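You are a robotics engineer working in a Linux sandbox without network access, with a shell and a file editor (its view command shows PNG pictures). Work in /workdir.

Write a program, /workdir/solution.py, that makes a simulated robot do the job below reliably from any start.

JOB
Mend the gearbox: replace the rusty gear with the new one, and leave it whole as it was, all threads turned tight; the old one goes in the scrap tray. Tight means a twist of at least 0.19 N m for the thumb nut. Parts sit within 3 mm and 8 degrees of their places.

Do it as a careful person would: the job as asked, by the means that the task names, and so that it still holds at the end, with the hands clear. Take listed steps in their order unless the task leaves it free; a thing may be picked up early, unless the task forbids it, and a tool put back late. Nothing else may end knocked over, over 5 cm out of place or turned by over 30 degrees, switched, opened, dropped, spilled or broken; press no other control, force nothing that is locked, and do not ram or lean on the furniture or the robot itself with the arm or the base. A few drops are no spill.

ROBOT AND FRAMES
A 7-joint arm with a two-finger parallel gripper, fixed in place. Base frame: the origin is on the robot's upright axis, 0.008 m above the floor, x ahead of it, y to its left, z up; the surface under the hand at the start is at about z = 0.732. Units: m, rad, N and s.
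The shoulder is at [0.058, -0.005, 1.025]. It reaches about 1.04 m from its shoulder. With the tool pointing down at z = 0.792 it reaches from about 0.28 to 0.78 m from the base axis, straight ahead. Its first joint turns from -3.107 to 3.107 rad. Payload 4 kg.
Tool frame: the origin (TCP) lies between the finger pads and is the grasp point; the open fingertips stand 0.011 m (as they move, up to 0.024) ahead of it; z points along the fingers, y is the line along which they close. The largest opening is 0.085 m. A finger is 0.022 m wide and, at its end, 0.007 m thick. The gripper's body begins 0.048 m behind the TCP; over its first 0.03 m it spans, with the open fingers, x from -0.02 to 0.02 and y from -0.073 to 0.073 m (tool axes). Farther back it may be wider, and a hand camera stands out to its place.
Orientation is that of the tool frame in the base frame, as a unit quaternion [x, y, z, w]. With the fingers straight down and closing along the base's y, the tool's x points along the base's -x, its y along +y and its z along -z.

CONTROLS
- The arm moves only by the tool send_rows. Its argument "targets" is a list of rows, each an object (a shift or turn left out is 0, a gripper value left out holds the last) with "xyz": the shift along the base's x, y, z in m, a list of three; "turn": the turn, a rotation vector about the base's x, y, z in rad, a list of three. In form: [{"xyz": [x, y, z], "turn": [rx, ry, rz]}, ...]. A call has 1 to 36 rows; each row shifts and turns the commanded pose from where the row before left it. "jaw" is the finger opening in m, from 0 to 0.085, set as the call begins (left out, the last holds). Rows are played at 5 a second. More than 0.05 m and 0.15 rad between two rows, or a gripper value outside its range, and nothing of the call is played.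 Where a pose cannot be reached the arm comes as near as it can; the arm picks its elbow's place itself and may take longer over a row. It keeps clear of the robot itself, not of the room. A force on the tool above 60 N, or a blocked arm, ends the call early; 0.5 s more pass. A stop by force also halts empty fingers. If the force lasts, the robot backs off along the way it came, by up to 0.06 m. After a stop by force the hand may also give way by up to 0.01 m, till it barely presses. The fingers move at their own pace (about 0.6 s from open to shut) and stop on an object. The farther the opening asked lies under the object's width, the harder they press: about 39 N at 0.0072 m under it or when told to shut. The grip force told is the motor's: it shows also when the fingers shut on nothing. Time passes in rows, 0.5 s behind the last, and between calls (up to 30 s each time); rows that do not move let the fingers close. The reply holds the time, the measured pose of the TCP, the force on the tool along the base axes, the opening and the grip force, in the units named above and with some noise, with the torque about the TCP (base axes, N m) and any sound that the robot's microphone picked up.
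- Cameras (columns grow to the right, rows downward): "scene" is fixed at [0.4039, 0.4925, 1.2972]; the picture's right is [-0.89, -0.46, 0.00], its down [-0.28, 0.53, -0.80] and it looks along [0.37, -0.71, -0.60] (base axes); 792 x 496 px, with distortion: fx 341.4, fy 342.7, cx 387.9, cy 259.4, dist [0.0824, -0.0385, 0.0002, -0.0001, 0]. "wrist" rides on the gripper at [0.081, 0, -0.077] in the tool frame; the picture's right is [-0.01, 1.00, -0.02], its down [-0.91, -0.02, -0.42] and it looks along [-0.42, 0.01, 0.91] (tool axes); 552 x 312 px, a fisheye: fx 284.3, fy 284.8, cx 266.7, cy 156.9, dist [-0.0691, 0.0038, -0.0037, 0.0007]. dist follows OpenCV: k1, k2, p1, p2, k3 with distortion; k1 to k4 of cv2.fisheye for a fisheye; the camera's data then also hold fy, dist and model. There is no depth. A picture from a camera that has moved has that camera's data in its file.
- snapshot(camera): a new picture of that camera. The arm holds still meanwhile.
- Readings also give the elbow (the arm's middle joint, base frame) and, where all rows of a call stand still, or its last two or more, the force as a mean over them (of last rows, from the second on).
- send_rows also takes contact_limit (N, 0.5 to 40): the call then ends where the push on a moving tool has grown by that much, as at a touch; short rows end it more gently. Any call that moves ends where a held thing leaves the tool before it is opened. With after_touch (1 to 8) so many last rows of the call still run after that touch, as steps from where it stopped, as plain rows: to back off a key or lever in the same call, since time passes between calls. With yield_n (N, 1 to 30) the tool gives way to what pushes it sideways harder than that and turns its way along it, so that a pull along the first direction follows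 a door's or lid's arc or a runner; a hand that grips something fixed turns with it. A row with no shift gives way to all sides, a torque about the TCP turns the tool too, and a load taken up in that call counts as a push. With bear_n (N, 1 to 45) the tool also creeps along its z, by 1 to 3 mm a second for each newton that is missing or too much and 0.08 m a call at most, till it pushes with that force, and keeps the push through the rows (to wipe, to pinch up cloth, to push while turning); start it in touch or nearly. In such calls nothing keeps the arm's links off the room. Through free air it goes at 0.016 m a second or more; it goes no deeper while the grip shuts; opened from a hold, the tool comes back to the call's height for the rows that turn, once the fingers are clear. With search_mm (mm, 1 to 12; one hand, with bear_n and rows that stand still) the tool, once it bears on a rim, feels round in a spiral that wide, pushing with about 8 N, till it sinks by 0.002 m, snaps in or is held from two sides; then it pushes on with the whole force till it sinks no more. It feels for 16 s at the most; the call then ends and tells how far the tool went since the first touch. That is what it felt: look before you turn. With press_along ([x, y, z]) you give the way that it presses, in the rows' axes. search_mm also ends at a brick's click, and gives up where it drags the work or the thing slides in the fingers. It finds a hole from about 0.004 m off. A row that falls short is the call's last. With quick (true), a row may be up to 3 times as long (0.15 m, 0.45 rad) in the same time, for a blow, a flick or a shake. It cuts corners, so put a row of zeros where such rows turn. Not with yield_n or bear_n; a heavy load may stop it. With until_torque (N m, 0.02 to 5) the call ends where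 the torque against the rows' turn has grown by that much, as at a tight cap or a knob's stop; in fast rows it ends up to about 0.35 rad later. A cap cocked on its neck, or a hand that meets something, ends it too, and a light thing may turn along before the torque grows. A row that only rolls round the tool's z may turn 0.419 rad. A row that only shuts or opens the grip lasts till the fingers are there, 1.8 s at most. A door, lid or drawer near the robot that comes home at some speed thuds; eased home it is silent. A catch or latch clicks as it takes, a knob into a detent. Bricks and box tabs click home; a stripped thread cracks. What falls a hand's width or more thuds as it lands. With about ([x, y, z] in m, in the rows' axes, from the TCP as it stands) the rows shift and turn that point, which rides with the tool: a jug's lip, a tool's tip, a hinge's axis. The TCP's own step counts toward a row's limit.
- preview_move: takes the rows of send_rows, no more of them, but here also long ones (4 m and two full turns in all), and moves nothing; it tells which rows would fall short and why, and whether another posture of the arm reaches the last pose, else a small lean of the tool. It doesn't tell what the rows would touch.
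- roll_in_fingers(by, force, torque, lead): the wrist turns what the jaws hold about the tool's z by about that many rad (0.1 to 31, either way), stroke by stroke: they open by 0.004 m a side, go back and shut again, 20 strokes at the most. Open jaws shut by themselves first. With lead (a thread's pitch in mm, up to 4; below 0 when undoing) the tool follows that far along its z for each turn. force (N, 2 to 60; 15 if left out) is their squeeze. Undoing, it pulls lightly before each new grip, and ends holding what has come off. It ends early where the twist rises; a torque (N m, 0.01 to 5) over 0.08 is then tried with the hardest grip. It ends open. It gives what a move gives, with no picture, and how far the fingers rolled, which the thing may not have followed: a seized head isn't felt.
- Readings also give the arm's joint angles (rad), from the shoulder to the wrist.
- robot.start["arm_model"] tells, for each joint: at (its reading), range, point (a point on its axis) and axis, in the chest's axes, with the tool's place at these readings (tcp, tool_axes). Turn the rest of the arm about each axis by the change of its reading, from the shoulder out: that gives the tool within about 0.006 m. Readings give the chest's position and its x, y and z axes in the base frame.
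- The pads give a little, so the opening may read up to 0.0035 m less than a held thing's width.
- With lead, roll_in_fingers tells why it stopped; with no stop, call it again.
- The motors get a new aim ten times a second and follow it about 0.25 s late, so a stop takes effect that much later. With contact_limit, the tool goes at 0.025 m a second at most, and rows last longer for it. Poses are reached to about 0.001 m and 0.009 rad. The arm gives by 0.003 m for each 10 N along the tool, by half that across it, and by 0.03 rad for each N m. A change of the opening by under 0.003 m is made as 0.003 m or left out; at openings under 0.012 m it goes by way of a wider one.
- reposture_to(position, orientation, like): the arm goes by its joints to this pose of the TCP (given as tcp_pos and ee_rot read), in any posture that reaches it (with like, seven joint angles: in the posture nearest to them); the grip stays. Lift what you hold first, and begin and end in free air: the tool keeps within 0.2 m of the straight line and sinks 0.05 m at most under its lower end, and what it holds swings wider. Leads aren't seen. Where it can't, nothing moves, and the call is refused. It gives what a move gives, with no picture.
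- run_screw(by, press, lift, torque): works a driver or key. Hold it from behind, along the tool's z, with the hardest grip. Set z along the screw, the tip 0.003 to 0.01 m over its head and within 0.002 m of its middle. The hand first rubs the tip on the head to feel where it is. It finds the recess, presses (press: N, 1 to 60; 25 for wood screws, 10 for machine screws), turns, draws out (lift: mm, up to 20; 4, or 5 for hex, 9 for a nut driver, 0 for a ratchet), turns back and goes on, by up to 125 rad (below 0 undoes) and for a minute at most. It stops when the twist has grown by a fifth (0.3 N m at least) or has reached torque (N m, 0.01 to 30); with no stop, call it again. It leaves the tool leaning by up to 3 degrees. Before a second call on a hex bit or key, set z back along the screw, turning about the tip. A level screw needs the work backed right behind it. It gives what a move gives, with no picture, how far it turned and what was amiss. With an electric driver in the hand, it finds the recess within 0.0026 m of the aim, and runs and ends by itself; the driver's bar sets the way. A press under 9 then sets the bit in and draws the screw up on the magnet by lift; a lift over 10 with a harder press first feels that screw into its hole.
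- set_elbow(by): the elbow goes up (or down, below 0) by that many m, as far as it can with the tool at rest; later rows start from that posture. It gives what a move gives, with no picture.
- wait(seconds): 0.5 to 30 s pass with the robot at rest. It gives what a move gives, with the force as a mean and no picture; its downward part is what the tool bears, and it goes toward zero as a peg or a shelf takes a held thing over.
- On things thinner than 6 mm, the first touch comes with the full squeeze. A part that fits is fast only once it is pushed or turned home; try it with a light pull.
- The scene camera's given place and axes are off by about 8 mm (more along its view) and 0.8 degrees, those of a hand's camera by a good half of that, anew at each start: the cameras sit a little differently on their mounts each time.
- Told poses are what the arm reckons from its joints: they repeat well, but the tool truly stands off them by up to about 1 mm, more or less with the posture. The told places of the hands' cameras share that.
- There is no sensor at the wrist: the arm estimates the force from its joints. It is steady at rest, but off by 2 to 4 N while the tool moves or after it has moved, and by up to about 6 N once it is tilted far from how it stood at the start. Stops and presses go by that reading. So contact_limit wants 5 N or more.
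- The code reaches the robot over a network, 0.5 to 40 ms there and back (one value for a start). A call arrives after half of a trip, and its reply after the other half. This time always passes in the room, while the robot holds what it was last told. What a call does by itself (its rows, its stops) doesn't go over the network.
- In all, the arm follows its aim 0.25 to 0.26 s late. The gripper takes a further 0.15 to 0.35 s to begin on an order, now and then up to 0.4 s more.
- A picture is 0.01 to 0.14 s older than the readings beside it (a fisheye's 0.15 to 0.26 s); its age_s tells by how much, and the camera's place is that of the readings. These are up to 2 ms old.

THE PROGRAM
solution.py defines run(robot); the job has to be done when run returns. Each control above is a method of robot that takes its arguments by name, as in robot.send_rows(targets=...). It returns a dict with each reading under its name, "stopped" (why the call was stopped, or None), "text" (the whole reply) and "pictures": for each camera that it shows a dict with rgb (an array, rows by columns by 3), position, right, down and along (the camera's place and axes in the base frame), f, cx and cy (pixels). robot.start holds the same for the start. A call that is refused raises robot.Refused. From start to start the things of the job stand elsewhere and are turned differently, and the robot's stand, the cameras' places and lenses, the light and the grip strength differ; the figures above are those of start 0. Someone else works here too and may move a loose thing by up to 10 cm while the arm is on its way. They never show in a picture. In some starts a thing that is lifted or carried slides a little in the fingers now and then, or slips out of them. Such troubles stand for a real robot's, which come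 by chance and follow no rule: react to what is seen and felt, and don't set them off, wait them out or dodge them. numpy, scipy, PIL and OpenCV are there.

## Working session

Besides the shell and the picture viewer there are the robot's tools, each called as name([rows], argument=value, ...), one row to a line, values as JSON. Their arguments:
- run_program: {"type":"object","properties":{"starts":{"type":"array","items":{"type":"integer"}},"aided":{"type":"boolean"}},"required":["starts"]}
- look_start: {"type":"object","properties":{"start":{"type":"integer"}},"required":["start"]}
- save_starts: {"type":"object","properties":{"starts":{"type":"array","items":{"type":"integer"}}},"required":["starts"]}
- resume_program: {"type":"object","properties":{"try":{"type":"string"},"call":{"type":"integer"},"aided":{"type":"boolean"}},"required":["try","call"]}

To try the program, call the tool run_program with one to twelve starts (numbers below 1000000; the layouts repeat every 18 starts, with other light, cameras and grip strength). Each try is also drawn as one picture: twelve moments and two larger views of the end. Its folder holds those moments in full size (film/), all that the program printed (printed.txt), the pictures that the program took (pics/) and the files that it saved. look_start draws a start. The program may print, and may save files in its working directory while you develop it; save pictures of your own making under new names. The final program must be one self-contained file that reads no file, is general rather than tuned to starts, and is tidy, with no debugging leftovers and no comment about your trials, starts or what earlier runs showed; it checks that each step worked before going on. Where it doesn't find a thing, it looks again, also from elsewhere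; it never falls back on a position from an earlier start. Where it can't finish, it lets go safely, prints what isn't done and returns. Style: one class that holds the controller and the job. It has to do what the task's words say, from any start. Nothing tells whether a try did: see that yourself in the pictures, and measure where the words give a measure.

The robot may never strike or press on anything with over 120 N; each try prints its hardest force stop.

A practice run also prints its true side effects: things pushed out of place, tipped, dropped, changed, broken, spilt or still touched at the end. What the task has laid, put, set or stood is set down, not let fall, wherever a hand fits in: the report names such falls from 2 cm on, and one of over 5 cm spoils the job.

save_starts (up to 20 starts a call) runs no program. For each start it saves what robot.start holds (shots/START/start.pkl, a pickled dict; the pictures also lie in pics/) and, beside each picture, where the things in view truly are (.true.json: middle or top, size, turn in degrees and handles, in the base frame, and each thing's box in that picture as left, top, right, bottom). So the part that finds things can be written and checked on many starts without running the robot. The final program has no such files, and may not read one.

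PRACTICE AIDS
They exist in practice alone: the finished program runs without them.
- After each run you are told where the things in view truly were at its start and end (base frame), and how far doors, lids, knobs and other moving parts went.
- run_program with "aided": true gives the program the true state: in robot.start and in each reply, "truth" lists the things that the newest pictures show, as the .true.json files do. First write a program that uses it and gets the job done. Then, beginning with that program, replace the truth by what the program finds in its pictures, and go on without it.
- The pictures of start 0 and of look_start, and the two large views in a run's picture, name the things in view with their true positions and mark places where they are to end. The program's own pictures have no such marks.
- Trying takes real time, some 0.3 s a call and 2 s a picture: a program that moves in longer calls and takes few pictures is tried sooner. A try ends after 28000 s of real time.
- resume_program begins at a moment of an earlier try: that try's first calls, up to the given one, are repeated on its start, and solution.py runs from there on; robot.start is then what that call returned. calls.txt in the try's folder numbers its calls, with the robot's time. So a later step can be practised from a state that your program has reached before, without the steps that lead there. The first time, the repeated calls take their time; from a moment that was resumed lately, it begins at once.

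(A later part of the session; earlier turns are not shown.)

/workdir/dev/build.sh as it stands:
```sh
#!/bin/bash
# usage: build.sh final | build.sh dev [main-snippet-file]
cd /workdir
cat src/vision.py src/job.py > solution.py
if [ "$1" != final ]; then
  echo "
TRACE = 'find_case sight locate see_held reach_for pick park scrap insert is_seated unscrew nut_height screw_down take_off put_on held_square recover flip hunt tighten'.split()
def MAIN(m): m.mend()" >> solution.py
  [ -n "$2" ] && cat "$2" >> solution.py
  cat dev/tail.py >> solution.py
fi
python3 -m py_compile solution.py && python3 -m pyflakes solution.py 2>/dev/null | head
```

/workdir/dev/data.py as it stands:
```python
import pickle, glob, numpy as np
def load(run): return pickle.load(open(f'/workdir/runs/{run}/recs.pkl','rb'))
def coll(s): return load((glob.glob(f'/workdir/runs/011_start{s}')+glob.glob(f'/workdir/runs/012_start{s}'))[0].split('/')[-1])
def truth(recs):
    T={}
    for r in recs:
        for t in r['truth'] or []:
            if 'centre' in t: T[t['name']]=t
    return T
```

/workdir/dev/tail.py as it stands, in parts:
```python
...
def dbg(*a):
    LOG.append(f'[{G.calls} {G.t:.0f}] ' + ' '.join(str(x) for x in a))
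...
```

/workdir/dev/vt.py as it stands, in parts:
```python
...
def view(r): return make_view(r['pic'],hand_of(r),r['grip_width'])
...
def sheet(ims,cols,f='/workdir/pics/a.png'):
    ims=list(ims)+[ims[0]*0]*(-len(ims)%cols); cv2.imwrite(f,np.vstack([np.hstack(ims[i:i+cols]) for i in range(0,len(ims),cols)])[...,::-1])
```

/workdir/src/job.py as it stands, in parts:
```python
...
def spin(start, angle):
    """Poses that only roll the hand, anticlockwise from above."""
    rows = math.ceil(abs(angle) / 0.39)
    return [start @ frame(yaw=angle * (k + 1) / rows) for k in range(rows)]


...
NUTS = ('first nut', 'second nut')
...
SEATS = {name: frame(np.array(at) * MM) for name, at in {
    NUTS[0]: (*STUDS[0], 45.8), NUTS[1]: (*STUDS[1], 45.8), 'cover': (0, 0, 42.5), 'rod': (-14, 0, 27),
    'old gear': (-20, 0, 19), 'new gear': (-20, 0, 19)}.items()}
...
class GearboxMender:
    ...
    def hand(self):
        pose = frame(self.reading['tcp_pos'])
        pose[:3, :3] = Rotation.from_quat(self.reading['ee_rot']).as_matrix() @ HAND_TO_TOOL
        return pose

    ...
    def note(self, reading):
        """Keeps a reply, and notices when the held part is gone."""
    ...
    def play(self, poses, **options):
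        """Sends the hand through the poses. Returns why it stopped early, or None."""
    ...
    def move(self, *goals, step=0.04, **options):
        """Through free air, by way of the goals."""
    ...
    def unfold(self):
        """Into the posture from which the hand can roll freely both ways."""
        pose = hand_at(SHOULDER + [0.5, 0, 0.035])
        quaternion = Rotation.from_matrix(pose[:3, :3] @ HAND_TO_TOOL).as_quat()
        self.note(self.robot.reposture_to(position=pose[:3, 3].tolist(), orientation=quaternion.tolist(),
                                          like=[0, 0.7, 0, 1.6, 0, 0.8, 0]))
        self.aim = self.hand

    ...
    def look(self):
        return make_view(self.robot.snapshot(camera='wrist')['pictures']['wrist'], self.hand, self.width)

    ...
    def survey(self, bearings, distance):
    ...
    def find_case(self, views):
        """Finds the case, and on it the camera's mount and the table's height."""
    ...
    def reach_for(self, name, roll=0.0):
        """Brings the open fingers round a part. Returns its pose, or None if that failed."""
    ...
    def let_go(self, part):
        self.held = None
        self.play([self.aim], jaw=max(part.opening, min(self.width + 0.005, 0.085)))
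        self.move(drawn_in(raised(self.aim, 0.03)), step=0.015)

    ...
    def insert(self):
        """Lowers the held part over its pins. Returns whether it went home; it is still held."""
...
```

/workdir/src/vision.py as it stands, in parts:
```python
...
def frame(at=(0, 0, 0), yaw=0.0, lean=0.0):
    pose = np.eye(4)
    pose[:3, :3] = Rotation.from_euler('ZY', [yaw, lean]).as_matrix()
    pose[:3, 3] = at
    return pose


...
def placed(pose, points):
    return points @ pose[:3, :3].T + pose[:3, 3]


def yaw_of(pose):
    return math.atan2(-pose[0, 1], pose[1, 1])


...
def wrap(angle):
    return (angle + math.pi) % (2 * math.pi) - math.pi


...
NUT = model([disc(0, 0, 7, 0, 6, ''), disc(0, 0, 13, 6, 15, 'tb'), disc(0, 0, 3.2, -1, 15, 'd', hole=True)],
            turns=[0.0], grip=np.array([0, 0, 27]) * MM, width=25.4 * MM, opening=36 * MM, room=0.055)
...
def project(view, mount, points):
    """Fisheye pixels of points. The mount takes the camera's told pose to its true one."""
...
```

resume_program(try="016_start10", call=110, aided=true)

```text
start 10: the program ran to its end; ended at 473 s after 29 calls; force stops 0; side effects: gb gear old is still touched; picture: runs/019_start10/film.png
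truly, at the start (base frame, m): gear case middle [0.554, 0.098, 0.77], turned -91.0 degrees; gear middle [0.593, 0.32, 0.757], turned 92.0 degrees; drive pinion middle [0.555, 0.155, 0.779], turned -91.0 degrees; drive slider middle [0.553, 0.033, 0.766], turned -91.0 degrees; gear case cover middle [0.554, 0.103, 0.791], turned -91.0 degrees; thumb nut middle [0.505, 0.139, 0.793], turned -91.0 degrees; thumb nut middle [0.603, 0.057, 0.793], turned -91.0 degrees; scrap tray top [0.684, -0.105, 0.743], turned -39.0 degrees; gear board middle [0.589, 0.411, 0.748], turned -84.0 degrees
truly, at the end (base frame, m): gear case middle [0.554, 0.098, 0.77], turned -91.0 degrees; thrust washer middle [0.554, 0.118, 0.757], turned -83.0 degrees; gear middle [0.593, 0.32, 0.757], turned 92.0 degrees; drive pinion middle [0.555, 0.155, 0.779], turned -91.0 degrees; drive slider middle [0.553, 0.033, 0.766], turned -91.0 degrees; connecting rod middle [0.482, -0.092, 0.743], turned -114.0 degrees; slider wiper middle [0.553, 0.031, 0.774], turned -91.0 degrees; gear case cover middle [0.382, 0.213, 0.749], turned -69.0 degrees; thumb nut middle [0.429, 0.098, 0.747], turned 115.0 degrees; thumb nut middle [0.428, 0.028, 0.747], turned 119.0 degrees; rusty gear middle [0.555, 0.118, 0.813], turned -91.0 degrees; scrap tray middle [0.684, -0.105, 0.752], turned -39.0 degrees; gear board middle [0.589, 0.411, 0.748], turned -84.0 degrees; gearbox leaflet middle [0.873, 0.19, 0.872], turned -83.0 degrees
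[117 364] TRUTH up26 [('gear bush', [0.554, 0.118, 0.794], 0, -91.0), ('rusty gear', [0.554, 0.118, 0.793], 0, -91.0)] [1.2, -1.9, -4.0]
[119 366] TRUTH up46 [('gear bush', [0.554, 0.118, 0.814], 0, -91.0), ('rusty gear', [0.554, 0.118, 0.813], 0, -91.0)] [3.1, -1.7, -2.4]
[121 370] TRUTH wait [('gear bush', [0.554, 0.118, 0.814], 0, -91.0), ('rusty gear', [0.554, 0.118, 0.813], 0, -91.0)] [3.1, -1.6, -2.5]
[123 373] TRUTH wait [('gear bush', [0.554, 0.118, 0.813], 0, -91.0), ('rusty gear', [0.554, 0.118, 0.813], 0, -91.0)] [3.1, -1.6, -2.4]
[125 377] TRUTH wait [('gear bush', [0.554, 0.118, 0.813], 0, -91.0), ('rusty gear', [0.554, 0.118, 0.813], 0, -91.0)] [3.1, -1.7, -2.4]
[127 392] TRUTH wait [('thrust washer', [0.554, 0.118, 0.757], 0, -83.0), ('rusty gear', [0.554, 0.118, 0.813], 0, -91.0)] [3.2, -1.6, -2.0]
[129 408] TRUTH wait [('thrust washer', [0.554, 0.118, 0.757], 0, -83.0), ('rusty gear', [0.554, 0.118, 0.813], 0, -91.0)] [3.3, -1.5, -2.0]
[131 424] TRUTH wait [('thrust washer', [0.554, 0.118, 0.757], 0, -83.0), ('rusty gear', [0.554, 0.118, 0.813], 0, -91.0)] [3.1, -1.6, -2.0]
[133 439] TRUTH wait [('thrust washer', [0.554, 0.118, 0.757], 0, -83.0), ('rusty gear', [0.554, 0.118, 0.813], 0, -91.0)] [3.2, -1.6, -2.0]
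[135 455] TRUTH wait [('thrust washer', [0.554, 0.118, 0.757], 0, -83.0), ('rusty gear', [0.554, 0.118, 0.813], 0, -91.0)] [3.2, -1.7, -2.1]
[137 470] TRUTH wait [('thrust washer', [0.554, 0.118, 0.757], 0, -83.0), ('rusty gear', [0.554, 0.118, 0.813], 0, -91.0)] [3.1, -1.7, -2.0]
[139 473] TRUTH quick bob [('thrust washer', [0.554, 0.118, 0.757], 0, -83.0), ('rusty gear', [0.554, 0.118, 0.813], 0, -91.0)] [3.3, -2.0, -2.2]
sim 473.1 real 147 calls 139
```

```bash
cd /workdir && sed -n '/>unscrew \[.first/,/>take_off \[.second/p' runs/016_start0/log.txt | tail -32 | cut -c1-250; python3 - <<'E'
import sys; sys.path.insert(0,'dev')
from data import *
R=load('016_start0')
for i,r in enumerate(R[12:22]): print(i+12,r['tag'],r['held'],[(t['centre'],t['tilt']) for t in r['truth'] or [] if t['name'] in('thumb nut','connecting rod')],{k:np.round(v[:3,3],3).tolist() for k,v in r['at'].items() if 'nut' in k})
E
```

```text
[53 181]      fit NUT 1 q 0.83 d [0.0, 0.3, -0.3, 0.5, 0.1, -0.0] at [511.6, 88.8, 732.1]
[53 181]      fit NUT 1 q 0.9 d [0.1, 0.1, 0.1, -0.6, 0.7, 0.0] at [511.6, 90.5, 732.5]
[53 181]      fit NUT 1 q 0.44 d [-0.9, 0.8, -0.0, 0.0, 0.0, -0.0] at [375.9, -67.9, 732.3]
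[53 181]      fit NUT 1 q 0.45 d [-1.3, 0.5, -0.0, 0.0, 0.0, -0.0] at [375.6, -67.9, 732.3]
[53 181]      fit NUT 1 q 0.44 d [-1.0, 1.0, -0.0, 0.0, -0.0, -0.0] at [375.6, -67.9, 732.3]
[53 181]      fit NUT 1 q 0.58 d [-0.3, 0.7, 0.6, 0.1, 5.3, 0.0] at [375.5, -65.4, 733.2]
[53 181]      fit NUT 1 q 0.54 d [-0.2, 0.6, -0.5, 4.2, 1.0, -0.0] at [373.9, -66.3, 732.0]
[53 181]      fit NUT 1 q 0.46 d [-0.4, 0.5, -0.7, 6.7, 1.0, -0.0] at [373.6, -68.4, 731.7]
[53 181]      fit NUT 1 q 0.44 d [-1.1, 0.6, -1.4, 6.8, 1.4, -0.1] at [374.6, -69.2, 731.0]
[53 181]      fit NUT 1 q 0.47 d [-1.1, 0.4, -0.4, 2.1, 0.2, -0.1] at [376.3, -68.3, 731.8]
[53 181]      fit NUT 1 q 0.53 d [-0.1, 0.6, -0.0, 0.2, 5.3, 0.0] at [377.3, -66.4, 732.4]
[53 181]      fit NUT 1 q 0.36 d [2.2, -4.1, -0.1, 0.0, 0.0, -0.0] at [513.0, 128.2, 732.2]
[53 181]      fit NUT 1 q 0.37 d [2.2, -3.8, -0.1, 0.0, 0.0, -0.0] at [512.2, 128.2, 732.2]
[53 181]      fit NUT 1 q 0.33 d [1.0, -4.4, -0.1, 0.0, 0.0, -0.0] at [512.7, 128.2, 732.2]
[53 181]      fit NUT 1 q 0.51 d [1.0, -0.5, 0.3, 1.4, 1.0, -0.0] at [513.1, 129.3, 732.5]
[53 181]      fit NUT 1 q 0.51 d [0.9, -0.5, 0.2, 1.2, 0.1, -0.0] at [511.4, 128.4, 732.3]
[53 181]      fit NUT 1 q 0.29 d [0.6, -0.2, 0.1, 0.5, 1.2, -0.0] at [511.2, 126.9, 732.3]
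[53 181]      fit NUT 1 q 0.25 d [0.3, -0.0, -0.0, -0.9, 1.9, 0.0] at [512.5, 126.2, 732.3]
[53 181]      fit NUT 1 q 0.43 d [1.3, -0.2, -0.0, 2.1, 1.0, -0.0] at [515.1, 126.8, 732.5]
[53 181]      fit NUT 1 q 0.45 d [1.3, -0.4, -0.2, 1.7, 0.9, -0.0] at [515.0, 128.5, 732.2]
[53 181]      fit NUT 1 q 0.36 d [2.5, 3.6, -0.1, -0.0, 0.0, 0.0] at [500.3, -41.1, 732.2]
[53 181]      fit NUT 1 q 0.33 d [1.8, 4.0, -0.1, -0.0, 0.0, 0.0] at [500.3, -41.2, 732.2]
[53 181]      fit NUT 1 q 0.33 d [3.1, 3.0, -0.1, -0.0, 0.0, 0.0] at [500.3, -41.2, 732.2]
[53 181]      fit NUT 1 q 0.19 d [0.4, 0.7, 1.5, -2.0, 0.7, -0.0] at [500.6, -38.8, 734.0]
[53 181]      fit NUT 1 q 0.22 d [-0.3, 0.3, 0.2, -1.2, -0.4, 0.0] at [498.4, -39.9, 732.6]
[53 181]      fit NUT 1 q 0.36 d [-0.3, 0.6, 0.4, -1.0, -0.0, 0.0] at [498.4, -41.4, 732.7]
[53 181]      fit NUT 1 q 0.37 d [0.1, 0.5, 0.6, -1.2, 0.3, 0.0] at [500.4, -42.4, 732.9]
[53 181]      fit NUT 1 q 0.36 d [0.5, 0.8, 1.0, -1.7, 0.7, 0.0] at [502.3, -41.2, 733.3]
[53 181]      fit NUT 1 q 0.24 d [0.5, 0.5, 0.9, -2.3, 1.0, -0.0] at [502.2, -39.8, 733.4]
[53 181]    <sight True
[53 181]    <take_off True
[53 181] >take_off ['second nut'] 
12 reach_for None [([0.512, 0.084, 0.786], 0), ([0.605, -0.003, 0.786], 0)] {}
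13 locate None [([0.375, -0.068, 0.743], 40), ([0.605, -0.003, 0.786], 0)] {'first nut': [0.438, 0.037, 0.732]}
14 reach_for None [([0.375, -0.068, 0.743], 40), ([0.605, -0.003, 0.786], 0)] {'first nut': [0.51, 0.09, 0.732]}
15 park second nut [([0.375, -0.068, 0.743], 40), ([0.434, 0.034, 0.761], 0)] {'first nut': [0.51, 0.09, 0.732]}
16 reach_for None [([0.375, -0.068, 0.743], 40), ([0.434, 0.035, 0.74], 0)] {'first nut': [0.51, 0.09, 0.732], 'second nut': [0.434, 0.035, 0.732]}
17 park cover [([0.558, 0.037, 0.763], 0), ([0.375, -0.068, 0.743], 40), ([0.434, 0.035, 0.74], 0)] {'first nut': [0.51, 0.09, 0.732], 'second nut': [0.434, 0.035, 0.732]}
18 reach_for None [([0.558, 0.037, 0.763], 0), ([0.375, -0.068, 0.743], 40), ([0.434, 0.035, 0.74], 0)] {'first nut': [0.51, 0.09, 0.732], 'second nut': [0.434, 0.035, 0.732]}
19 park rod [([0.408, -0.071, 0.758], 0), ([0.375, -0.068, 0.743], 40), ([0.434, 0.035, 0.74], 0)] {'first nut': [0.51, 0.09, 0.732], 'second nut': [0.434, 0.035, 0.732]}
20 reach_for None [([0.409, -0.07, 0.736], 0), ([0.375, -0.068, 0.743], 40), ([0.434, 0.035, 0.74], 0)] {'first nut': [0.51, 0.09, 0.732], 'second nut': [0.434, 0.035, 0.732]}
21 reach_for None [([0.409, -0.07, 0.736], 0), ([0.375, -0.068, 0.743], 40), ([0.434, 0.035, 0.74], 0)] {'first nut': [0.51, 0.09, 0.732], 'second nut': [0.434, 0.035, 0.732]}
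```

```bash
cd /workdir && sed -n '/>insert/,$p' runs/016_start14/log.txt | grep -v "snap\|>see_held\|<see_held\|held_square\|<sight\|>sight\|>locate" | sed 's/j3,7 [-0-9.]* [-0-9.]*//; s/aimerr/e/' | cut -c1-215 | awk '/put_on \[.second nut/{exit} {print}' | grep -v "fit " | head -120
```

```text
[144 418]  >insert [] new gear
[145 424]    send 28 {} p [553.5, 82.5, 841.4] e [0.3, 0.4, -0.2] f [0.5, -1.0, -0.8] tz 0.19 w 0.03  
[146 424]    in hand [-0.0, 0.4, 0.4, 0.0, -0.1, 0.9]
[147 426]    send 6 {} p [552.6, 82.5, 818.7] e [-0.0, 0.5, -0.0] f [1.2, -1.8, -1.8] tz 0.19 w 0.03  
[148 426]    in hand [-0.1, 0.0, 0.4, 0.0, -0.1, 0.3]
[149 428]    send 5 {} p [552.8, 82.6, 818.5] e [0.1, 0.8, -0.3] f [0.2, -2.9, -1.4] tz 0.2 w 0.03  
[150 430]    send 12 {'contact_limit': 6} p [553.0, 81.6, 799.0] e [0.3, -0.2, 8.2] f [-1.0, -1.0, -1.0] tz 0.21 w 0.03  stopped in row 10: TOUCH
[151 435]    send 20 {'bear_n': 4} p [553.1, 81.9, 791.2] e [0.2, 0.6, -7.8] f [-0.8, -3.0, 2.7] tz 0.07 w 0.03  
[152 436]    send 3 {'contact_limit': 6} p [553.1, 81.8, 791.2] e [0.0, -0.1, 0.4] f [-1.5, -3.2, 4.1] tz 0.1 w 0.03  
[152 436]    <insert True
[153 438]    send 1 {'jaw': 0.038} p [553.1, 81.8, 791.2] e [0.0, -0.1, 0.4] f [-0.6, -3.2, 0.1] tz 0.09 w 0.0383  
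[154 439]    send 6 {} p [553.4, 81.8, 818.7] e [0.3, -0.1, -2.1] f [0.3, -0.6, 0.1] tz 0.1 w 0.0383  
[154 439]  >is_seated ['new gear'] 
[155 439]    <is_seated True
[155 439]    <put_on True
[155 439] >put_on ['rod'] 
[155 439]  >pick ['rod'] 
[155 439]   >reach_for ['rod'] 
[156 442]    send 12 {'jaw': 0.085} p [399.4, -48.9, 890.5] e [-0.6, 0.1, 0.1] f [-0.6, -2.2, 0.9] tz 0.07 w 0.0851  
[158 445]    send 9 {'jaw': 0.044} p [399.0, -48.2, 792.5] e [-0.6, 0.0, 0.1] f [1.1, -2.5, 0.0] tz 0.14 w 0.0446  
[160 447]    send 5 {} p [399.6, -48.6, 784.0] e [0.3, -0.3, -0.2] f [1.0, -2.9, -1.8] tz 0.16 w 0.0439  
[161 449]    send 9 {'contact_limit': 6} p [399.7, -48.2, 764.5] e [0.4, 0.1, 0.3] f [-0.2, -2.2, 0.0] tz 0.2 w 0.0439  
[162 451]    send 1 {'jaw': 0.0} p [399.7, -48.3, 764.6] e [0.4, -0.0, 0.4] f [-0.2, -1.8, -0.7] tz 0.19 w 0.0396  
[163 453]    send 10 {} p [399.2, -48.7, 790.5] e [-0.1, -0.4, 0.3] f [-0.7, -1.8, -0.6] tz 0.12 w 0.0396  
[163 453]  >insert [] rod
[164 457]    send 18 {} p [553.6, 81.9, 834.6] e [0.6, -0.1, 0.8] f [0.0, -1.6, 0.1] tz 0.1 w 0.0396  
[165 457]    in hand [0.7, 0.2, -0.3, -0.4, -0.0, -0.1]
[166 460]    send 7 {} p [553.3, 82.2, 810.0] e [0.2, -0.2, 0.5] f [-0.3, -1.8, -0.5] tz 0.15 w 0.0396  
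[167 460]    in hand [0.5, 0.2, -0.2, -0.4, -0.2, -0.0]
[168 462]    send 5 {} p [553.3, 82.2, 809.8] e [0.2, 0.0, 0.5] f [0.0, -1.7, -0.5] tz 0.14 w 0.0396  
[169 464]    send 10 {'contact_limit': 6} p [553.3, 81.8, 791.6] e [0.2, -0.4, 1.3] f [0.2, -1.9, 2.4] tz 0.2 w 0.0396  
[169 464]    <insert True
[170 466]    send 1 {'jaw': 0.0446} p [553.2, 82.3, 790.2] e [0.1, 0.1, -0.1] f [-1.0, -1.4, 0.4] tz 0.08 w 0.0446  
[171 468]    send 6 {} p [553.1, 81.7, 821.2] e [0.0, -0.5, 0.9] f [0.4, -1.3, -1.0] tz -0.03 w 0.0446  
[171 468]  >is_seated ['rod'] 
[172 468]    <is_seated True
[172 468]    <put_on True
[172 468] >put_on ['cover'] 
[172 468]  >pick ['cover'] 
[172 468]   >reach_for ['cover'] 
[173 471]    send 12 {'jaw': 0.085} p [360.1, 175.8, 890.5] e [0.1, -0.2, 0.1] f [0.6, -2.2, -1.7] tz 0.15 w 0.0848  
[175 473]    send 9 {'jaw': 0.048} p [356.5, 173.1, 799.0] e [-0.3, -0.4, 0.0] f [-0.8, -0.7, 0.1] tz 0.11 w 0.0479  
[177 475]    send 5 {} p [356.8, 172.8, 792.0] e [0.3, -0.1, 0.6] f [-0.1, -1.0, -1.0] tz 0.18 w 0.0479  
[178 477]    send 10 {'contact_limit': 6} p [356.6, 172.6, 772.2] e [0.1, -0.3, 0.8] f [-0.1, -0.3, 1.9] tz 0.15 w 0.0479  
[179 479]    send 1 {'jaw': 0.0} p [356.6, 172.6, 772.2] e [0.1, -0.3, 0.8] f [-1.0, 0.1, 5.3] tz 0.13 w 0.0333  
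[180 481]    send 10 {} p [357.0, 173.0, 798.2] e [0.5, 0.1, 0.8] f [0.7, -1.6, -3.0] tz 0.23 w 0.0333  
[180 481]  >insert [] cover
[181 486]    send 18 {} p [535.5, 74.1, 840.1] e [0.1, 0.3, 0.4] f [0.3, -0.3, -0.9] tz 0.14 w 0.0333  
[182 486]    in hand [-0.5, 0.4, -0.5, -0.1, 0.0, -0.2]
[183 488]    send 5 {} p [535.2, 73.9, 836.8] e [0.7, -0.1, 0.2] f [-1.0, -0.8, -0.8] tz 0.13 w 0.0333  
[184 491]    send 11 {'contact_limit': 6} p [535.3, 74.5, 814.1] e [0.8, 0.5, 2.5] f [-1.4, -0.4, 3.0] tz 0.0 w 0.0333  stopped in row 11: TOUCH
[184 491]    <insert True
[185 492]    send 1 {'jaw': 0.048} p [535.3, 74.5, 814.0] e [0.8, 0.5, -0.1] f [-0.7, -0.2, 1.1] tz 0.09 w 0.0485  
[186 494]    send 6 {} p [535.0, 74.2, 844.3] e [0.5, 0.2, 0.2] f [-1.2, -0.5, 0.6] tz 0.06 w 0.0485  
[186 494]  >is_seated ['cover'] 
[187 494]    <is_seated True
[187 494]    <put_on True
[187 494] >put_on ['first nut'] 
[187 494]  >pick ['first nut'] 
[187 494]   >reach_for ['first nut'] 
[188 496]    send 7 {'jaw': 0.085} p [475.3, 191.3, 891.0] e [0.3, 0.3, 0.6] f [0.4, -0.9, -0.7] tz 0.06 w 0.0851  
[190 498]    send 9 {'jaw': 0.036000000000000004} p [475.0, 191.3, 795.7] e [-0.3, 0.3, 0.4] f [0.8, -1.1, 0.4] tz 0.08 w 0.0363  
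[192 500]    send 5 {} p [475.6, 190.4, 787.6] e [0.1, -0.1, -0.2] f [0.6, -1.7, 0.8] tz 0.24 w 0.0363  
[193 502]    send 9 {'contact_limit': 6} p [475.6, 190.3, 767.4] e [0.1, -0.2, -0.4] f [-0.2, -0.8, 0.7] tz 0.11 w 0.0363  
[194 503]    send 1 {'jaw': 0.0} p [475.5, 190.3, 768.5] e [-0.0, -0.2, 0.7] f [-0.1, -0.5, 1.2] tz 0.18 w 0.0257  
[195 506]    send 10 {} p [475.5, 190.4, 793.6] e [-0.0, -0.1, -0.2] f [0.8, -1.4, -1.8] tz 0.07 w 0.0257  
[195 506]  >insert [] first nut
[196 509]    send 15 {} p [555.5, 137.8, 836.4] e [0.3, -0.3, 0.3] f [0.7, -2.0, -0.6] tz 0.11 w 0.0257  
[197 509]    in hand [-0.4, 0.1, -0.7, 0.1, 0.0, 131.8]
[198 511]    send 5 {} p [554.0, 138.0, 832.5] e [-0.2, 0.0, -0.0] f [0.9, -2.2, 0.5] tz 0.13 w 0.0257  
[199 513]    send 9 {'contact_limit': 6} p [554.0, 138.2, 820.6] e [-0.2, 0.2, 2.6] f [-0.5, -2.5, -0.1] tz 0.08 w 0.0257  stopped in row 9: TOUCH
[199 513]    <insert True
[199 513]  >screw_down ['first nut'] first nut
[200 516]    send 7 {} p [554.9, 138.9, 820.2] e [0.7, 0.9, 1.1] f [-0.8, 3.0, -0.8] tz 0.15 w 0.0251  
[201 520]    send 15 {'jaw': 0.036000000000000004} p [554.3, 137.7, 820.1] e [0.1, -0.3, 0.0] f [-0.3, 0.1, 1.1] tz 0.1 w 0.0363  
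[201 520]   >nut_height ['first nut'] 
[202 520]    height 6.19
[203 522]    send 5 {} p [554.1, 137.7, 819.9] e [0.2, -0.7, 0.4] f [-0.2, 0.0, 1.3] tz 0.07 w 0.0363  
[204 527]    send 14 {'jaw': 0.0} p [554.3, 138.1, 819.0] e [0.4, -0.3, 1.0] f [0.7, -1.1, 1.4] tz 0.14 w 0.0251  
[205 532]    send 15 {'jaw': 0.036000000000000004} p [554.1, 138.7, 818.7] e [0.2, 0.3, -0.3] f [-3.4, -1.9, -0.5] tz 0.14 w 0.0363  
[205 532]   >nut_height ['first nut'] 
[206 532]    height 5.46
[207 534]    send 5 {} p [553.7, 138.7, 818.3] e [-0.2, 0.2, 0.0] f [-2.7, -2.0, -0.9] tz 0.09 w 0.0363  
[208 538]    send 14 {'jaw': 0.0} p [554.2, 137.8, 817.4] e [0.3, -0.7, 0.6] f [1.6, -3.1, 1.8] tz 0.15 w 0.0257  
[209 543]    send 15 {'jaw': 0.036000000000000004} p [554.1, 138.1, 817.7] e [0.2, -0.4, -0.1] f [0.5, -0.9, 0.9] tz 0.07 w 0.0363  
[209 543]   >nut_height ['first nut'] 
[210 543]    height 4.66
[211 545]    send 5 {} p [553.9, 138.3, 817.9] e [-0.6, 0.0, 0.3] f [0.5, -1.1, 0.8] tz 0.07 w 0.0363  
[212 550]    send 14 {'jaw': 0.0} p [554.5, 138.1, 816.4] e [0.0, -0.2, 0.3] f [-0.3, -0.6, 3.9] tz 0.02 w 0.0261  
[213 555]    send 15 {'jaw': 0.036000000000000004} p [554.8, 137.8, 816.6] e [0.3, -0.5, -0.5] f [-0.9, -1.3, 1.0] tz 0.04 w 0.0363  
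[213 555]   >nut_height ['first nut'] 
[214 555]    height 3.89
[215 557]    send 5 {} p [554.7, 138.0, 816.7] e [0.2, -0.1, -0.4] f [-0.7, -1.2, 1.2] tz 0.04 w 0.0363  
[216 561]    send 14 {'jaw': 0.0} p [554.5, 138.6, 816.0] e [0.0, 0.5, 0.4] f [-2.0, -1.3, 1.8] tz 0.15 w 0.0257  
[217 566]    send 15 {'jaw': 0.036000000000000004} p [554.5, 138.4, 816.7] e [0.0, 0.3, 0.1] f [-0.9, -0.4, -0.2] tz 0.12 w 0.0363  
[217 566]   >nut_height ['first nut'] 
[218 566]    height 3.08
[219 568]    send 5 {} p [554.5, 138.5, 815.4] e [0.1, -0.0, -0.6] f [-0.8, 0.3, 0.9] tz 0.13 w 0.0363  
[220 573]    send 14 {'jaw': 0.0} p [554.6, 138.3, 814.6] e [0.2, -0.2, 0.1] f [-1.9, -2.2, 1.8] tz 0.11 w 0.0251  
[221 578]    send 15 {'jaw': 0.036000000000000004} p [554.9, 138.6, 815.5] e [0.5, 0.1, 0.0] f [-0.3, -1.6, -0.7] tz 0.05 w 0.036  
[221 578]   >nut_height ['first nut'] 
[222 578]    height 2.3
[223 579]    send 5 {} p [554.8, 138.6, 815.6] e [0.3, 0.7, 0.1] f [-0.2, -1.8, -0.5] tz 0.05 w 0.036  
[224 584]    send 14 {'jaw': 0.0} p [554.7, 138.8, 814.5] e [0.2, 0.9, 0.5] f [-0.2, -0.6, 1.7] tz 0.15 w 0.0251  
[225 590]    send 15 {'jaw': 0.036000000000000004} p [554.6, 138.0, 814.6] e [0.1, 0.1, -0.4] f [-0.5, -1.8, 1.3] tz 0.13 w 0.036  
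[225 590]   >nut_height ['first nut'] 
[226 590]    height 1.49
[227 591]    send 5 {} p [553.5, 138.4, 813.7] e [-0.5, 0.1, -0.4] f [0.2, -0.4, 1.2] tz 0.14 w 0.036  
[228 596]    send 20 {} p [554.1, 138.4, 814.4] e [0.1, 0.1, 0.3] f [-0.5, -2.1, -0.1] tz 0.06 w 0.036  
[229 638]    roll 0 {'by': 16, 'lead': 1.0, 'torque': 0.3} p [554.8, 138.2, 811.8] e [0.8, -0.1, -2.3] f [-0.8, -0.7, -0.3] tz 0.08 w 0.038  fingers rolled: 7.749 strokes: 5 stopped: the twist at the wrist rose to t
[230 640]    send 1 {'jaw': 0.043} p [554.8, 138.2, 811.8] e [0.0, 0.0, 0.0] f [-0.9, -0.7, -0.3] tz 0.08 w 0.0432  
[231 641]    send 6 {} p [554.2, 138.1, 842.0] e [-0.6, -0.1, 0.2] f [-0.4, -1.5, -0.1] tz 0.1 w 0.0432  
[231 641]   >nut_height ['first nut'] 
[232 641]    height 0.34
[232 641]    <put_on True
```

```bash
cd /workdir && grep "roll 0" runs/016_start14/log.txt | cut -c1-500; grep -h "fit OPEN\|fit SHUT" runs/016_start5/log.txt runs/016_start7/log.txt | cut -c1-120; cat > dev/m3.py <<'E'
def nutyaw(m, name):
    m.look(); p = (m.case @ SEATS[name])[:2, 3]
    t = [t for t in G.truth if t['name'] == 'thumb nut' and np.linalg.norm(np.array(t['centre'][:2]) - p) < 0.02]
    return t[0]['yaw'] if t else None
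def ramp(m, name, step, n, tag):
    out = []; y0 = nutyaw(m, name); h0 = yaw_of(m.hand)
    for k in range(n):
        m.play([m.aim @ frame(yaw=step)])
        y = nutyaw(m, name)
        out.append((round(math.degrees(wrap(yaw_of(m.hand) - h0)), 1), None if y is None else round((y - y0 + 180) % 360 - 180), m.reading['wrist_torque'][2]))
        if 'sound' in m.reading['text'] or 'crack' in m.reading['text']: out.append(m.reading['text'][-100:])
    dbg('RAMP', tag, out)
def MAIN(m):
    m.unfold(); m.find_case(m.survey((-0.3, 0.2, 0.7), 0.5))
    name = NUTS[0]
    m.reach_for(name); start = m.aim
    ramp(m, name, 0.04, 3, 'free ccw'); ramp(m, name, -0.04, 3, 'free cw')
    m.play([m.aim], jaw=0.0); ramp(m, name, 0.04, 12, 'undo initial'); m.play(spin(m.aim, 1.0))
    for tq in (0.3, 0.5):
        m.play([m.aim], jaw=0.036); m.move(start)
        m.note(m.robot.roll_in_fingers(by=16, lead=1, torque=tq)); m.aim = m.hand; dbg('RAMP', tq, m.reading['text'][-260:].replace('\n', ' | '), nutyaw(m, name))
        m.move(start); m.play([m.aim], jaw=0.0); ramp(m, name, 0.04, 12, f'undo {tq}'); m.play(spin(m.aim, 0.5))
    ramp(m, name, -0.08, 32, 'tighten')
    m.let_go(NUT)
E
dev/build.sh dev dev/m3.py
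```

```text
[229 638]    roll 0 {'by': 16, 'lead': 1.0, 'torque': 0.3} p [554.8, 138.2, 811.8] aimerr [0.8, -0.1, -2.3] f [-0.8, -0.7, -0.3] tz 0.08 w 0.038 j3,7 0.016 -0.925 fingers rolled: 7.749 strokes: 5 stopped: the twist at the wrist rose to the torque asked for
[278 780]    roll 0 {'by': 16, 'lead': 1.0, 'torque': 0.3} p [524.3, 14.2, 814.0] aimerr [0.3, -0.1, -0.1] f [-0.3, 0.5, 2.5] tz 0.12 w 0.0393 j3,7 -0.038 -0.627 fingers rolled: 3.683 strokes: 4 stopped: the twist at the wrist rose to the torque asked for
[30 76]      fit SHUT 1 q 0.89 d [0.2, 1.0, -0.9, 0.0, 0.0, 0.0] at [630.0, 262.1, 741.2]
[59 199]      fit SHUT 1 q 0.89 d [0.2, -0.2, 0.3, 0.0, 0.0, -0.0] at [629.1, 261.4, 742.4]
[88 326]      fit SHUT 1 q 0.93 d [0.1, 0.3, -0.1, 0.0, 0.0, -0.0] at [629.4, 261.7, 742.0]
[100 350]      fit OPEN 1 q 0.91 d [-0.1, 0.2, 0.1, 0.0, 0.0, -0.1] at [629.2, 261.8, 742.2]
[112 374]      fit OPEN 1 q 0.91 d [-0.1, 0.0, -0.2, 0.0, 0.0, -0.1] at [629.1, 261.7, 741.9]
[30 76]      fit SHUT 1 q 0.81 d [-0.5, 0.9, -0.0, 0.0, 0.0, 0.0] at [612.1, -46.5, 745.9]
[59 195]      fit SHUT 1 q 0.9 d [-0.4, -0.1, 0.4, -0.0, 0.0, -0.0] at [611.1, -46.7, 746.3]
[88 315]      fit SHUT 1 q 0.94 d [0.4, 0.0, 0.4, -0.0, -0.0, -0.0] at [611.3, -47.5, 746.3]
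[100 338]      fit OPEN 1 q 0.87 d [0.1, 0.4, -0.3, -0.0, 0.0, -0.1] at [611.7, -47.2, 745.6]
[112 361]      fit OPEN 1 q 0.88 d [0.4, 0.4, -0.1, -0.0, 0.0, -0.1] at [611.7, -47.4, 745.8]
```

run_program(starts=[10,3,1], aided=true)

```text
start 10: the program ran to its end; ended at 181 s after 200 calls; force stops 0; side effects: none; picture: runs/020_start10/film.png
truly, at the start (base frame, m): gear case middle [0.554, 0.098, 0.77], turned -91.0 degrees; gear middle [0.593, 0.32, 0.757], turned 92.0 degrees; drive pinion middle [0.555, 0.155, 0.779], turned -91.0 degrees; drive slider middle [0.553, 0.033, 0.766], turned -91.0 degrees; gear case cover middle [0.554, 0.103, 0.791], turned -91.0 degrees; thumb nut middle [0.505, 0.139, 0.793], turned -91.0 degrees; thumb nut middle [0.603, 0.057, 0.793], turned -91.0 degrees; scrap tray top [0.684, -0.105, 0.743], turned -39.0 degrees; gear board middle [0.589, 0.411, 0.748], turned -84.0 degrees
truly, at the end (base frame, m): gear case middle [0.554, 0.098, 0.77], turned -91.0 degrees; gear middle [0.593, 0.32, 0.757], turned 92.0 degrees; drive pinion middle [0.555, 0.155, 0.779], turned -91.0 degrees; drive slider middle [0.553, 0.033, 0.766], turned -91.0 degrees; slider wiper middle [0.553, 0.031, 0.774], turned -91.0 degrees; gear case cover middle [0.554, 0.103, 0.791], turned -91.0 degrees; thumb nut middle [0.505, 0.139, 0.793], turned -110.0 degrees; thumb nut middle [0.603, 0.057, 0.793], turned -91.0 degrees; gear board middle [0.589, 0.411, 0.748], turned -84.0 degrees; scrap tray middle [0.684, -0.105, 0.752], turned -39.0 degrees; gearbox leaflet middle [0.873, 0.19, 0.872], turned -83.0 degrees
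sim 180.7 real 420 calls 200

start 3: the program ran to its end; ended at 246 s after 200 calls; force stops 0; side effects: none; picture: runs/020_start3/film.png
truly, at the start (base frame, m): gear case middle [0.706, 0.119, 0.768], turned -54.0 degrees; gear middle [0.665, 0.309, 0.756], turned 149.0 degrees; drive pinion middle [0.673, 0.165, 0.777], turned -54.0 degrees; drive slider middle [0.744, 0.066, 0.765], turned -54.0 degrees; gear case cover middle [0.703, 0.123, 0.789], turned -54.0 degrees; thumb nut middle [0.642, 0.123, 0.791], turned -54.0 degrees; thumb nut middle [0.77, 0.116, 0.791], turned -54.0 degrees; scrap tray top [0.757, -0.103, 0.742], turned -71.0 degrees
truly, at the end (base frame, m): gear case middle [0.706, 0.119, 0.768], turned -54.0 degrees; gear middle [0.665, 0.309, 0.756], turned 149.0 degrees; drive pinion middle [0.673, 0.165, 0.777], turned -54.0 degrees; drive slider middle [0.744, 0.066, 0.765], turned -54.0 degrees; slider wiper middle [0.745, 0.065, 0.772], turned -54.0 degrees; gear case cover middle [0.703, 0.123, 0.789], turned -55.0 degrees; thumb nut middle [0.642, 0.123, 0.791], turned -72.0 degrees; thumb nut middle [0.77, 0.116, 0.791], turned -54.0 degrees; scrap tray top [0.757, -0.103, 0.742], turned -71.0 degrees; scrap tray middle [0.757, -0.103, 0.75], turned -71.0 degrees; gearbox leaflet middle [0.93, 0.162, 0.87], turned -88.0 degrees; gear board middle [0.655, 0.419, 0.746], turned -80.0 degrees
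sim 245.9 real 541 calls 200

start 1: the program ran to its end; ended at 191 s after 200 calls; force stops 0; side effects: none; picture: runs/020_start1/film.png
truly, at the start (base frame, m): gear case middle [0.66, 0.058, 0.773], turned -150.0 degrees; gear middle [0.657, 0.329, 0.76], turned -141.0 degrees; drive pinion middle [0.71, 0.086, 0.782], turned -150.0 degrees; drive slider middle [0.604, 0.026, 0.769], turned -150.0 degrees; slider wiper middle [0.602, 0.025, 0.776], turned -150.0 degrees; gear case cover middle [0.664, 0.06, 0.794], turned -150.0 degrees; thumb nut middle [0.67, 0.121, 0.796], turned -150.0 degrees; thumb nut middle [0.65, -0.005, 0.796], turned -150.0 degrees; scrap tray top [0.705, -0.147, 0.746], turned -110.0 degrees
truly, at the end (base frame, m): gear case middle [0.66, 0.058, 0.773], turned -150.0 degrees; gear middle [0.657, 0.329, 0.76], turned -141.0 degrees; drive pinion middle [0.71, 0.086, 0.782], turned -150.0 degrees; drive slider middle [0.604, 0.026, 0.769], turned -150.0 degrees; slider wiper middle [0.602, 0.025, 0.776], turned -150.0 degrees; gear case cover middle [0.664, 0.06, 0.794], turned -150.0 degrees; thumb nut middle [0.67, 0.121, 0.796], turned -168.0 degrees; thumb nut middle [0.65, -0.005, 0.796], turned -150.0 degrees; scrap tray top [0.705, -0.147, 0.746], turned -110.0 degrees; gearbox leaflet middle [0.933, 0.154, 0.875], turned -85.0 degrees; gear board middle [0.667, 0.367, 0.751], turned -90.0 degrees; scrap tray middle [0.705, -0.147, 0.755], turned -110.0 degrees
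sim 191.4 real 437 calls 200
```

```bash
cd /workdir && for s in 10 3 1; do grep RAMP runs/020_start$s/log.txt | sed 's/, /,/g'; done
```

```text
[35 71] RAMP free ccw [(2.2,0,0.32),(4.7,0,0.24),(7.0,0,0.15)]
[42 73] RAMP free cw [(-2.0,0,0.23),(-4.3,0,0.19),(-6.7,0,0.14)]
[68 84] RAMP undo initial [(1.8,2,0.06),(4.4,5,-0.14),(6.6,7,-0.07),(9.2,10,-0.15),(11.4,12,-0.08),(13.5,14,-0.01),(15.9,17,-0.01),(18.1,19,0.09),(20.4,21,0.0),(22.8,24,0.07),(25.1,26,0.08),(27.3,28,0.08)]
[73 105] RAMP 0.3 09,1.749,0.288,0.75,-1.002] | elbow: [0.3249,0.021,1.351] | chest position: [0.0001,0.0001,1.0248] | chest axes: [[1.0,0.0,0.0],[0.0,1.0,0.0],[0.0,0.0,1.0]] | fingers rolled: 1.693 | strokes: 3 | stopped: the twist at the wrist rose to the torque asked for -101.0
[100 118] RAMP undo 0.3 [(1.8,0,0.03),(4.3,0,-0.06),(6.5,0,-0.06),(9.2,0,0.12),(11.2,0,0.08),(13.6,0,0.08),(15.9,0,-0.06),(17.8,0,-0.12),(20.2,2,-0.15),(22.5,5,-0.14),(25.2,7,0.0),(27.3,9,0.08)]
[105 137] RAMP 0.5  1.745,0.485,0.796,-0.332] | elbow: [0.3379,-0.014,1.3401] | chest position: [0.0001,0.0001,1.0248] | chest axes: [[1.0,0.0,0.0],[0.0,1.0,0.0],[0.0,0.0,1.0]] | fingers rolled: 0.716 | strokes: 2 | stopped: the twist at the wrist rose to the torque asked for -108.0
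[132 150] RAMP undo 0.5 [(2.2,0,-0.11),(4.4,0,-0.1),(6.7,0,-0.12),(8.8,0,-0.22),(11.0,0,-0.31),(13.1,1,-0.17),(15.4,3,-0.25),(17.9,5,-0.21),(20.5,8,-0.28),(22.5,10,0.04),(24.9,12,-0.24),(27.4,15,-0.23)]
[198 177] RAMP tighten [(-4.2,-4,0.06),(-9.0,-9,0.05),(-13.7,-13,-0.1),(-17.9,-17,0.0),(-22.5,-21,-0.01),(-27.0,-25,0.28),(-31.5,-28,0.3),(-35.9,-32,0.31),(-40.4,-35,0.32),(-44.9,-39,0.58),(-49.3,-42,0.61),(-54.0,-42,0.31),(-58.7,-42,0.24),(-63.7,-42,0.29),(-68.3,-42,0.24),(-73.1,-42,0.4),(-77.3,-42,0.43),(-81.4,-43,0.61),(-86.0,-43,0.57),(-90.9,-43,0.39),(-95.7,-44,0.28),(-100.4,-44,0.16),(-104.9,-44,0.24),(-108.9,-44,0.57),(-113.6,-44,0.64),(-118.3,-44,0.47),(-123.2,-45,0.24),(-127.7,-45,-0.01),(-132.3,-45,0.08),(-136.8,-45,0.12),(-141.0,-45,0.34),(-145.9,-45,0.44)]
[35 71] RAMP free ccw [(2.4,0,0.05),(4.5,0,0.08),(6.8,0,0.0)]
[42 74] RAMP free cw [(-2.1,0,-0.03),(-4.4,0,-0.04),(-6.7,0,-0.01)]
[68 83] RAMP undo initial [(2.0,0,-0.11),(4.4,0,-0.03),(6.4,0,-0.11),(8.7,2,-0.16),(11.1,4,-0.08),(13.4,6,-0.07),(15.7,8,0.08),(18.0,11,0.03),(20.6,13,-0.06),(22.7,15,-0.11),(25.0,18,-0.04),(27.2,20,-0.04)]
[73 103] RAMP 0.3 1,-0.077,1.23,0.07,1.014,-1.639] | elbow: [0.386,0.049,1.2871] | chest position: [-0.0,0.0,1.025] | chest axes: [[1.0,0.0,0.0],[0.0,1.0,0.0],[0.0,0.0,1.0]] | fingers rolled: 1.274 | strokes: 3 | stopped: the twist at the wrist rose to the torque asked for -65.0
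[100 116] RAMP undo 0.3 [(1.5,2,-0.31),(3.9,4,-0.28),(6.4,7,-0.1),(8.6,9,-0.21),(10.8,11,-0.17),(13.4,13,0.02),(15.7,16,0.02),(18.2,18,-0.03),(20.3,20,0.1),(22.5,23,0.1),(25.0,25,0.03),(27.2,27,0.06)]
[105 202] RAMP 0.5 ,1.264,-0.38,1.03,-2.271] | elbow: [0.3701,0.1248,1.2798] | chest position: [-0.0,0.0,1.025] | chest axes: [[1.0,0.0,0.0],[0.0,1.0,0.0],[0.0,0.0,1.0]] | fingers rolled: 8.221 | strokes: 9 | stopped: it turns too hard,or the strokes slip,at about 0.48 N m -74.0
[132 216] RAMP undo 0.5 [(2.1,0,-0.26),(4.3,1,-0.33),(6.6,1,-0.16),(8.7,1,-0.23),(11.5,1,-0.18),(13.7,1,-0.13),(16.2,1,-0.01),(18.1,1,-0.11),(20.2,1,-0.18),(22.5,1,-0.37),(24.7,1,-0.46),(26.9,3,-0.39)]
[198 242] RAMP tighten [(-4.6,-4,0.12),(-9.2,-8,0.17),(-13.6,-11,0.17),(-18.2,-15,0.18),(-22.7,-18,0.25),(-27.1,-21,0.1),(-31.8,-25,0.25),(-35.8,-27,0.28),(-40.9,-28,0.15),(-45.4,-28,0.17),(-50.4,-28,0.13),(-54.9,-28,0.09),(-59.5,-28,0.18),(-63.5,-28,0.36),(-68.0,-29,0.45),(-72.8,-29,0.46),(-77.5,-29,0.35),(-82.1,-30,0.28),(-87.0,-30,0.14),(-91.6,-30,0.18),(-95.8,-30,0.38),(-100.1,-30,0.51),(-104.9,-30,0.4),(-109.6,-30,0.3),(-114.4,-30,0.23),(-119.3,-30,0.17),(-123.5,-30,0.25),(-127.7,-30,0.42),(-132.2,-31,0.42),(-137.1,-31,0.4),(-141.8,-31,0.33),(-146.8,-31,0.27)]
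[35 71] RAMP free ccw [(2.0,0,-0.08),(4.3,0,-0.07),(6.7,0,-0.06)]
[42 73] RAMP free cw [(-2.1,0,0.06),(-4.4,0,-0.01),(-6.8,0,-0.06)]
[68 83] RAMP undo initial [(1.7,0,-0.26),(4.0,2,-0.12),(6.7,5,-0.13),(8.8,7,0.0),(11.3,9,-0.08),(13.6,11,0.05),(15.9,14,-0.08),(18.2,16,-0.03),(20.3,18,-0.09),(22.7,20,-0.07),(25.1,23,-0.03),(27.3,25,-0.1)]
[73 103] RAMP 0.3 178,1.087,0.164,1.101,-1.758] | elbow: [0.4039,0.034,1.265] | chest position: [-0.0001,0.0,1.0248] | chest axes: [[1.0,0.0,0.0],[0.0,1.0,0.0],[0.0,0.0,1.0]] | fingers rolled: 1.239 | strokes: 3 | stopped: the twist at the wrist rose to the torque asked for -159.0
[100 117] RAMP undo 0.3 [(1.6,1,-0.03),(4.0,4,-0.25),(6.2,6,0.02),(8.9,8,-0.18),(11.1,11,-0.04),(13.6,13,0.04),(15.6,15,0.12),(18.3,18,0.1),(20.3,20,0.0),(22.9,23,-0.01),(25.2,25,0.01),(27.5,27,0.01)]
[105 148] RAMP 0.5 267,1.093,0.241,1.101,-2.14] | elbow: [0.407,0.0201,1.2621] | chest position: [-0.0001,0.0,1.0248] | chest axes: [[1.0,0.0,0.0],[0.0,1.0,0.0],[0.0,0.0,1.0]] | fingers rolled: 1.361 | strokes: 4 | stopped: the twist at the wrist rose to the torque asked for -167.0
[132 162] RAMP undo 0.5 [(2.0,0,-0.23),(4.4,0,-0.21),(6.6,1,-0.15),(8.9,1,-0.08),(11.2,1,0.03),(13.7,1,-0.04),(15.9,1,-0.07),(17.8,1,-0.17),(20.0,1,-0.27),(22.6,3,-0.45),(25.0,6,-0.21),(27.1,8,-0.34)]
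[198 187] RAMP tighten [(-4.6,-4,0.05),(-9.2,-9,0.02),(-13.8,-13,-0.01),(-18.3,-17,0.08),(-22.7,-21,0.15),(-27.5,-25,0.27),(-31.8,-28,0.42),(-36.3,-31,0.35),(-40.7,-34,0.45),(-45.6,-36,0.42),(-50.0,-37,0.3),(-54.6,-37,0.24),(-59.5,-37,0.1),(-64.1,-37,0.02),(-68.6,-37,0.2),(-72.8,-37,0.31),(-77.6,-37,0.38),(-82.2,-37,0.27),(-86.8,-37,0.26),(-91.7,-37,0.2),(-96.0,-37,0.21),(-100.8,-37,0.32),(-105.1,-38,0.63),(-109.5,-38,0.43),(-114.0,-38,0.36),(-118.9,-38,0.12),(-123.7,-38,0.11),(-128.1,-38,0.12),(-132.7,-38,0.34),(-137.1,-38,0.45),(-141.5,-38,0.4),(-146.5,-38,0.36)]
```

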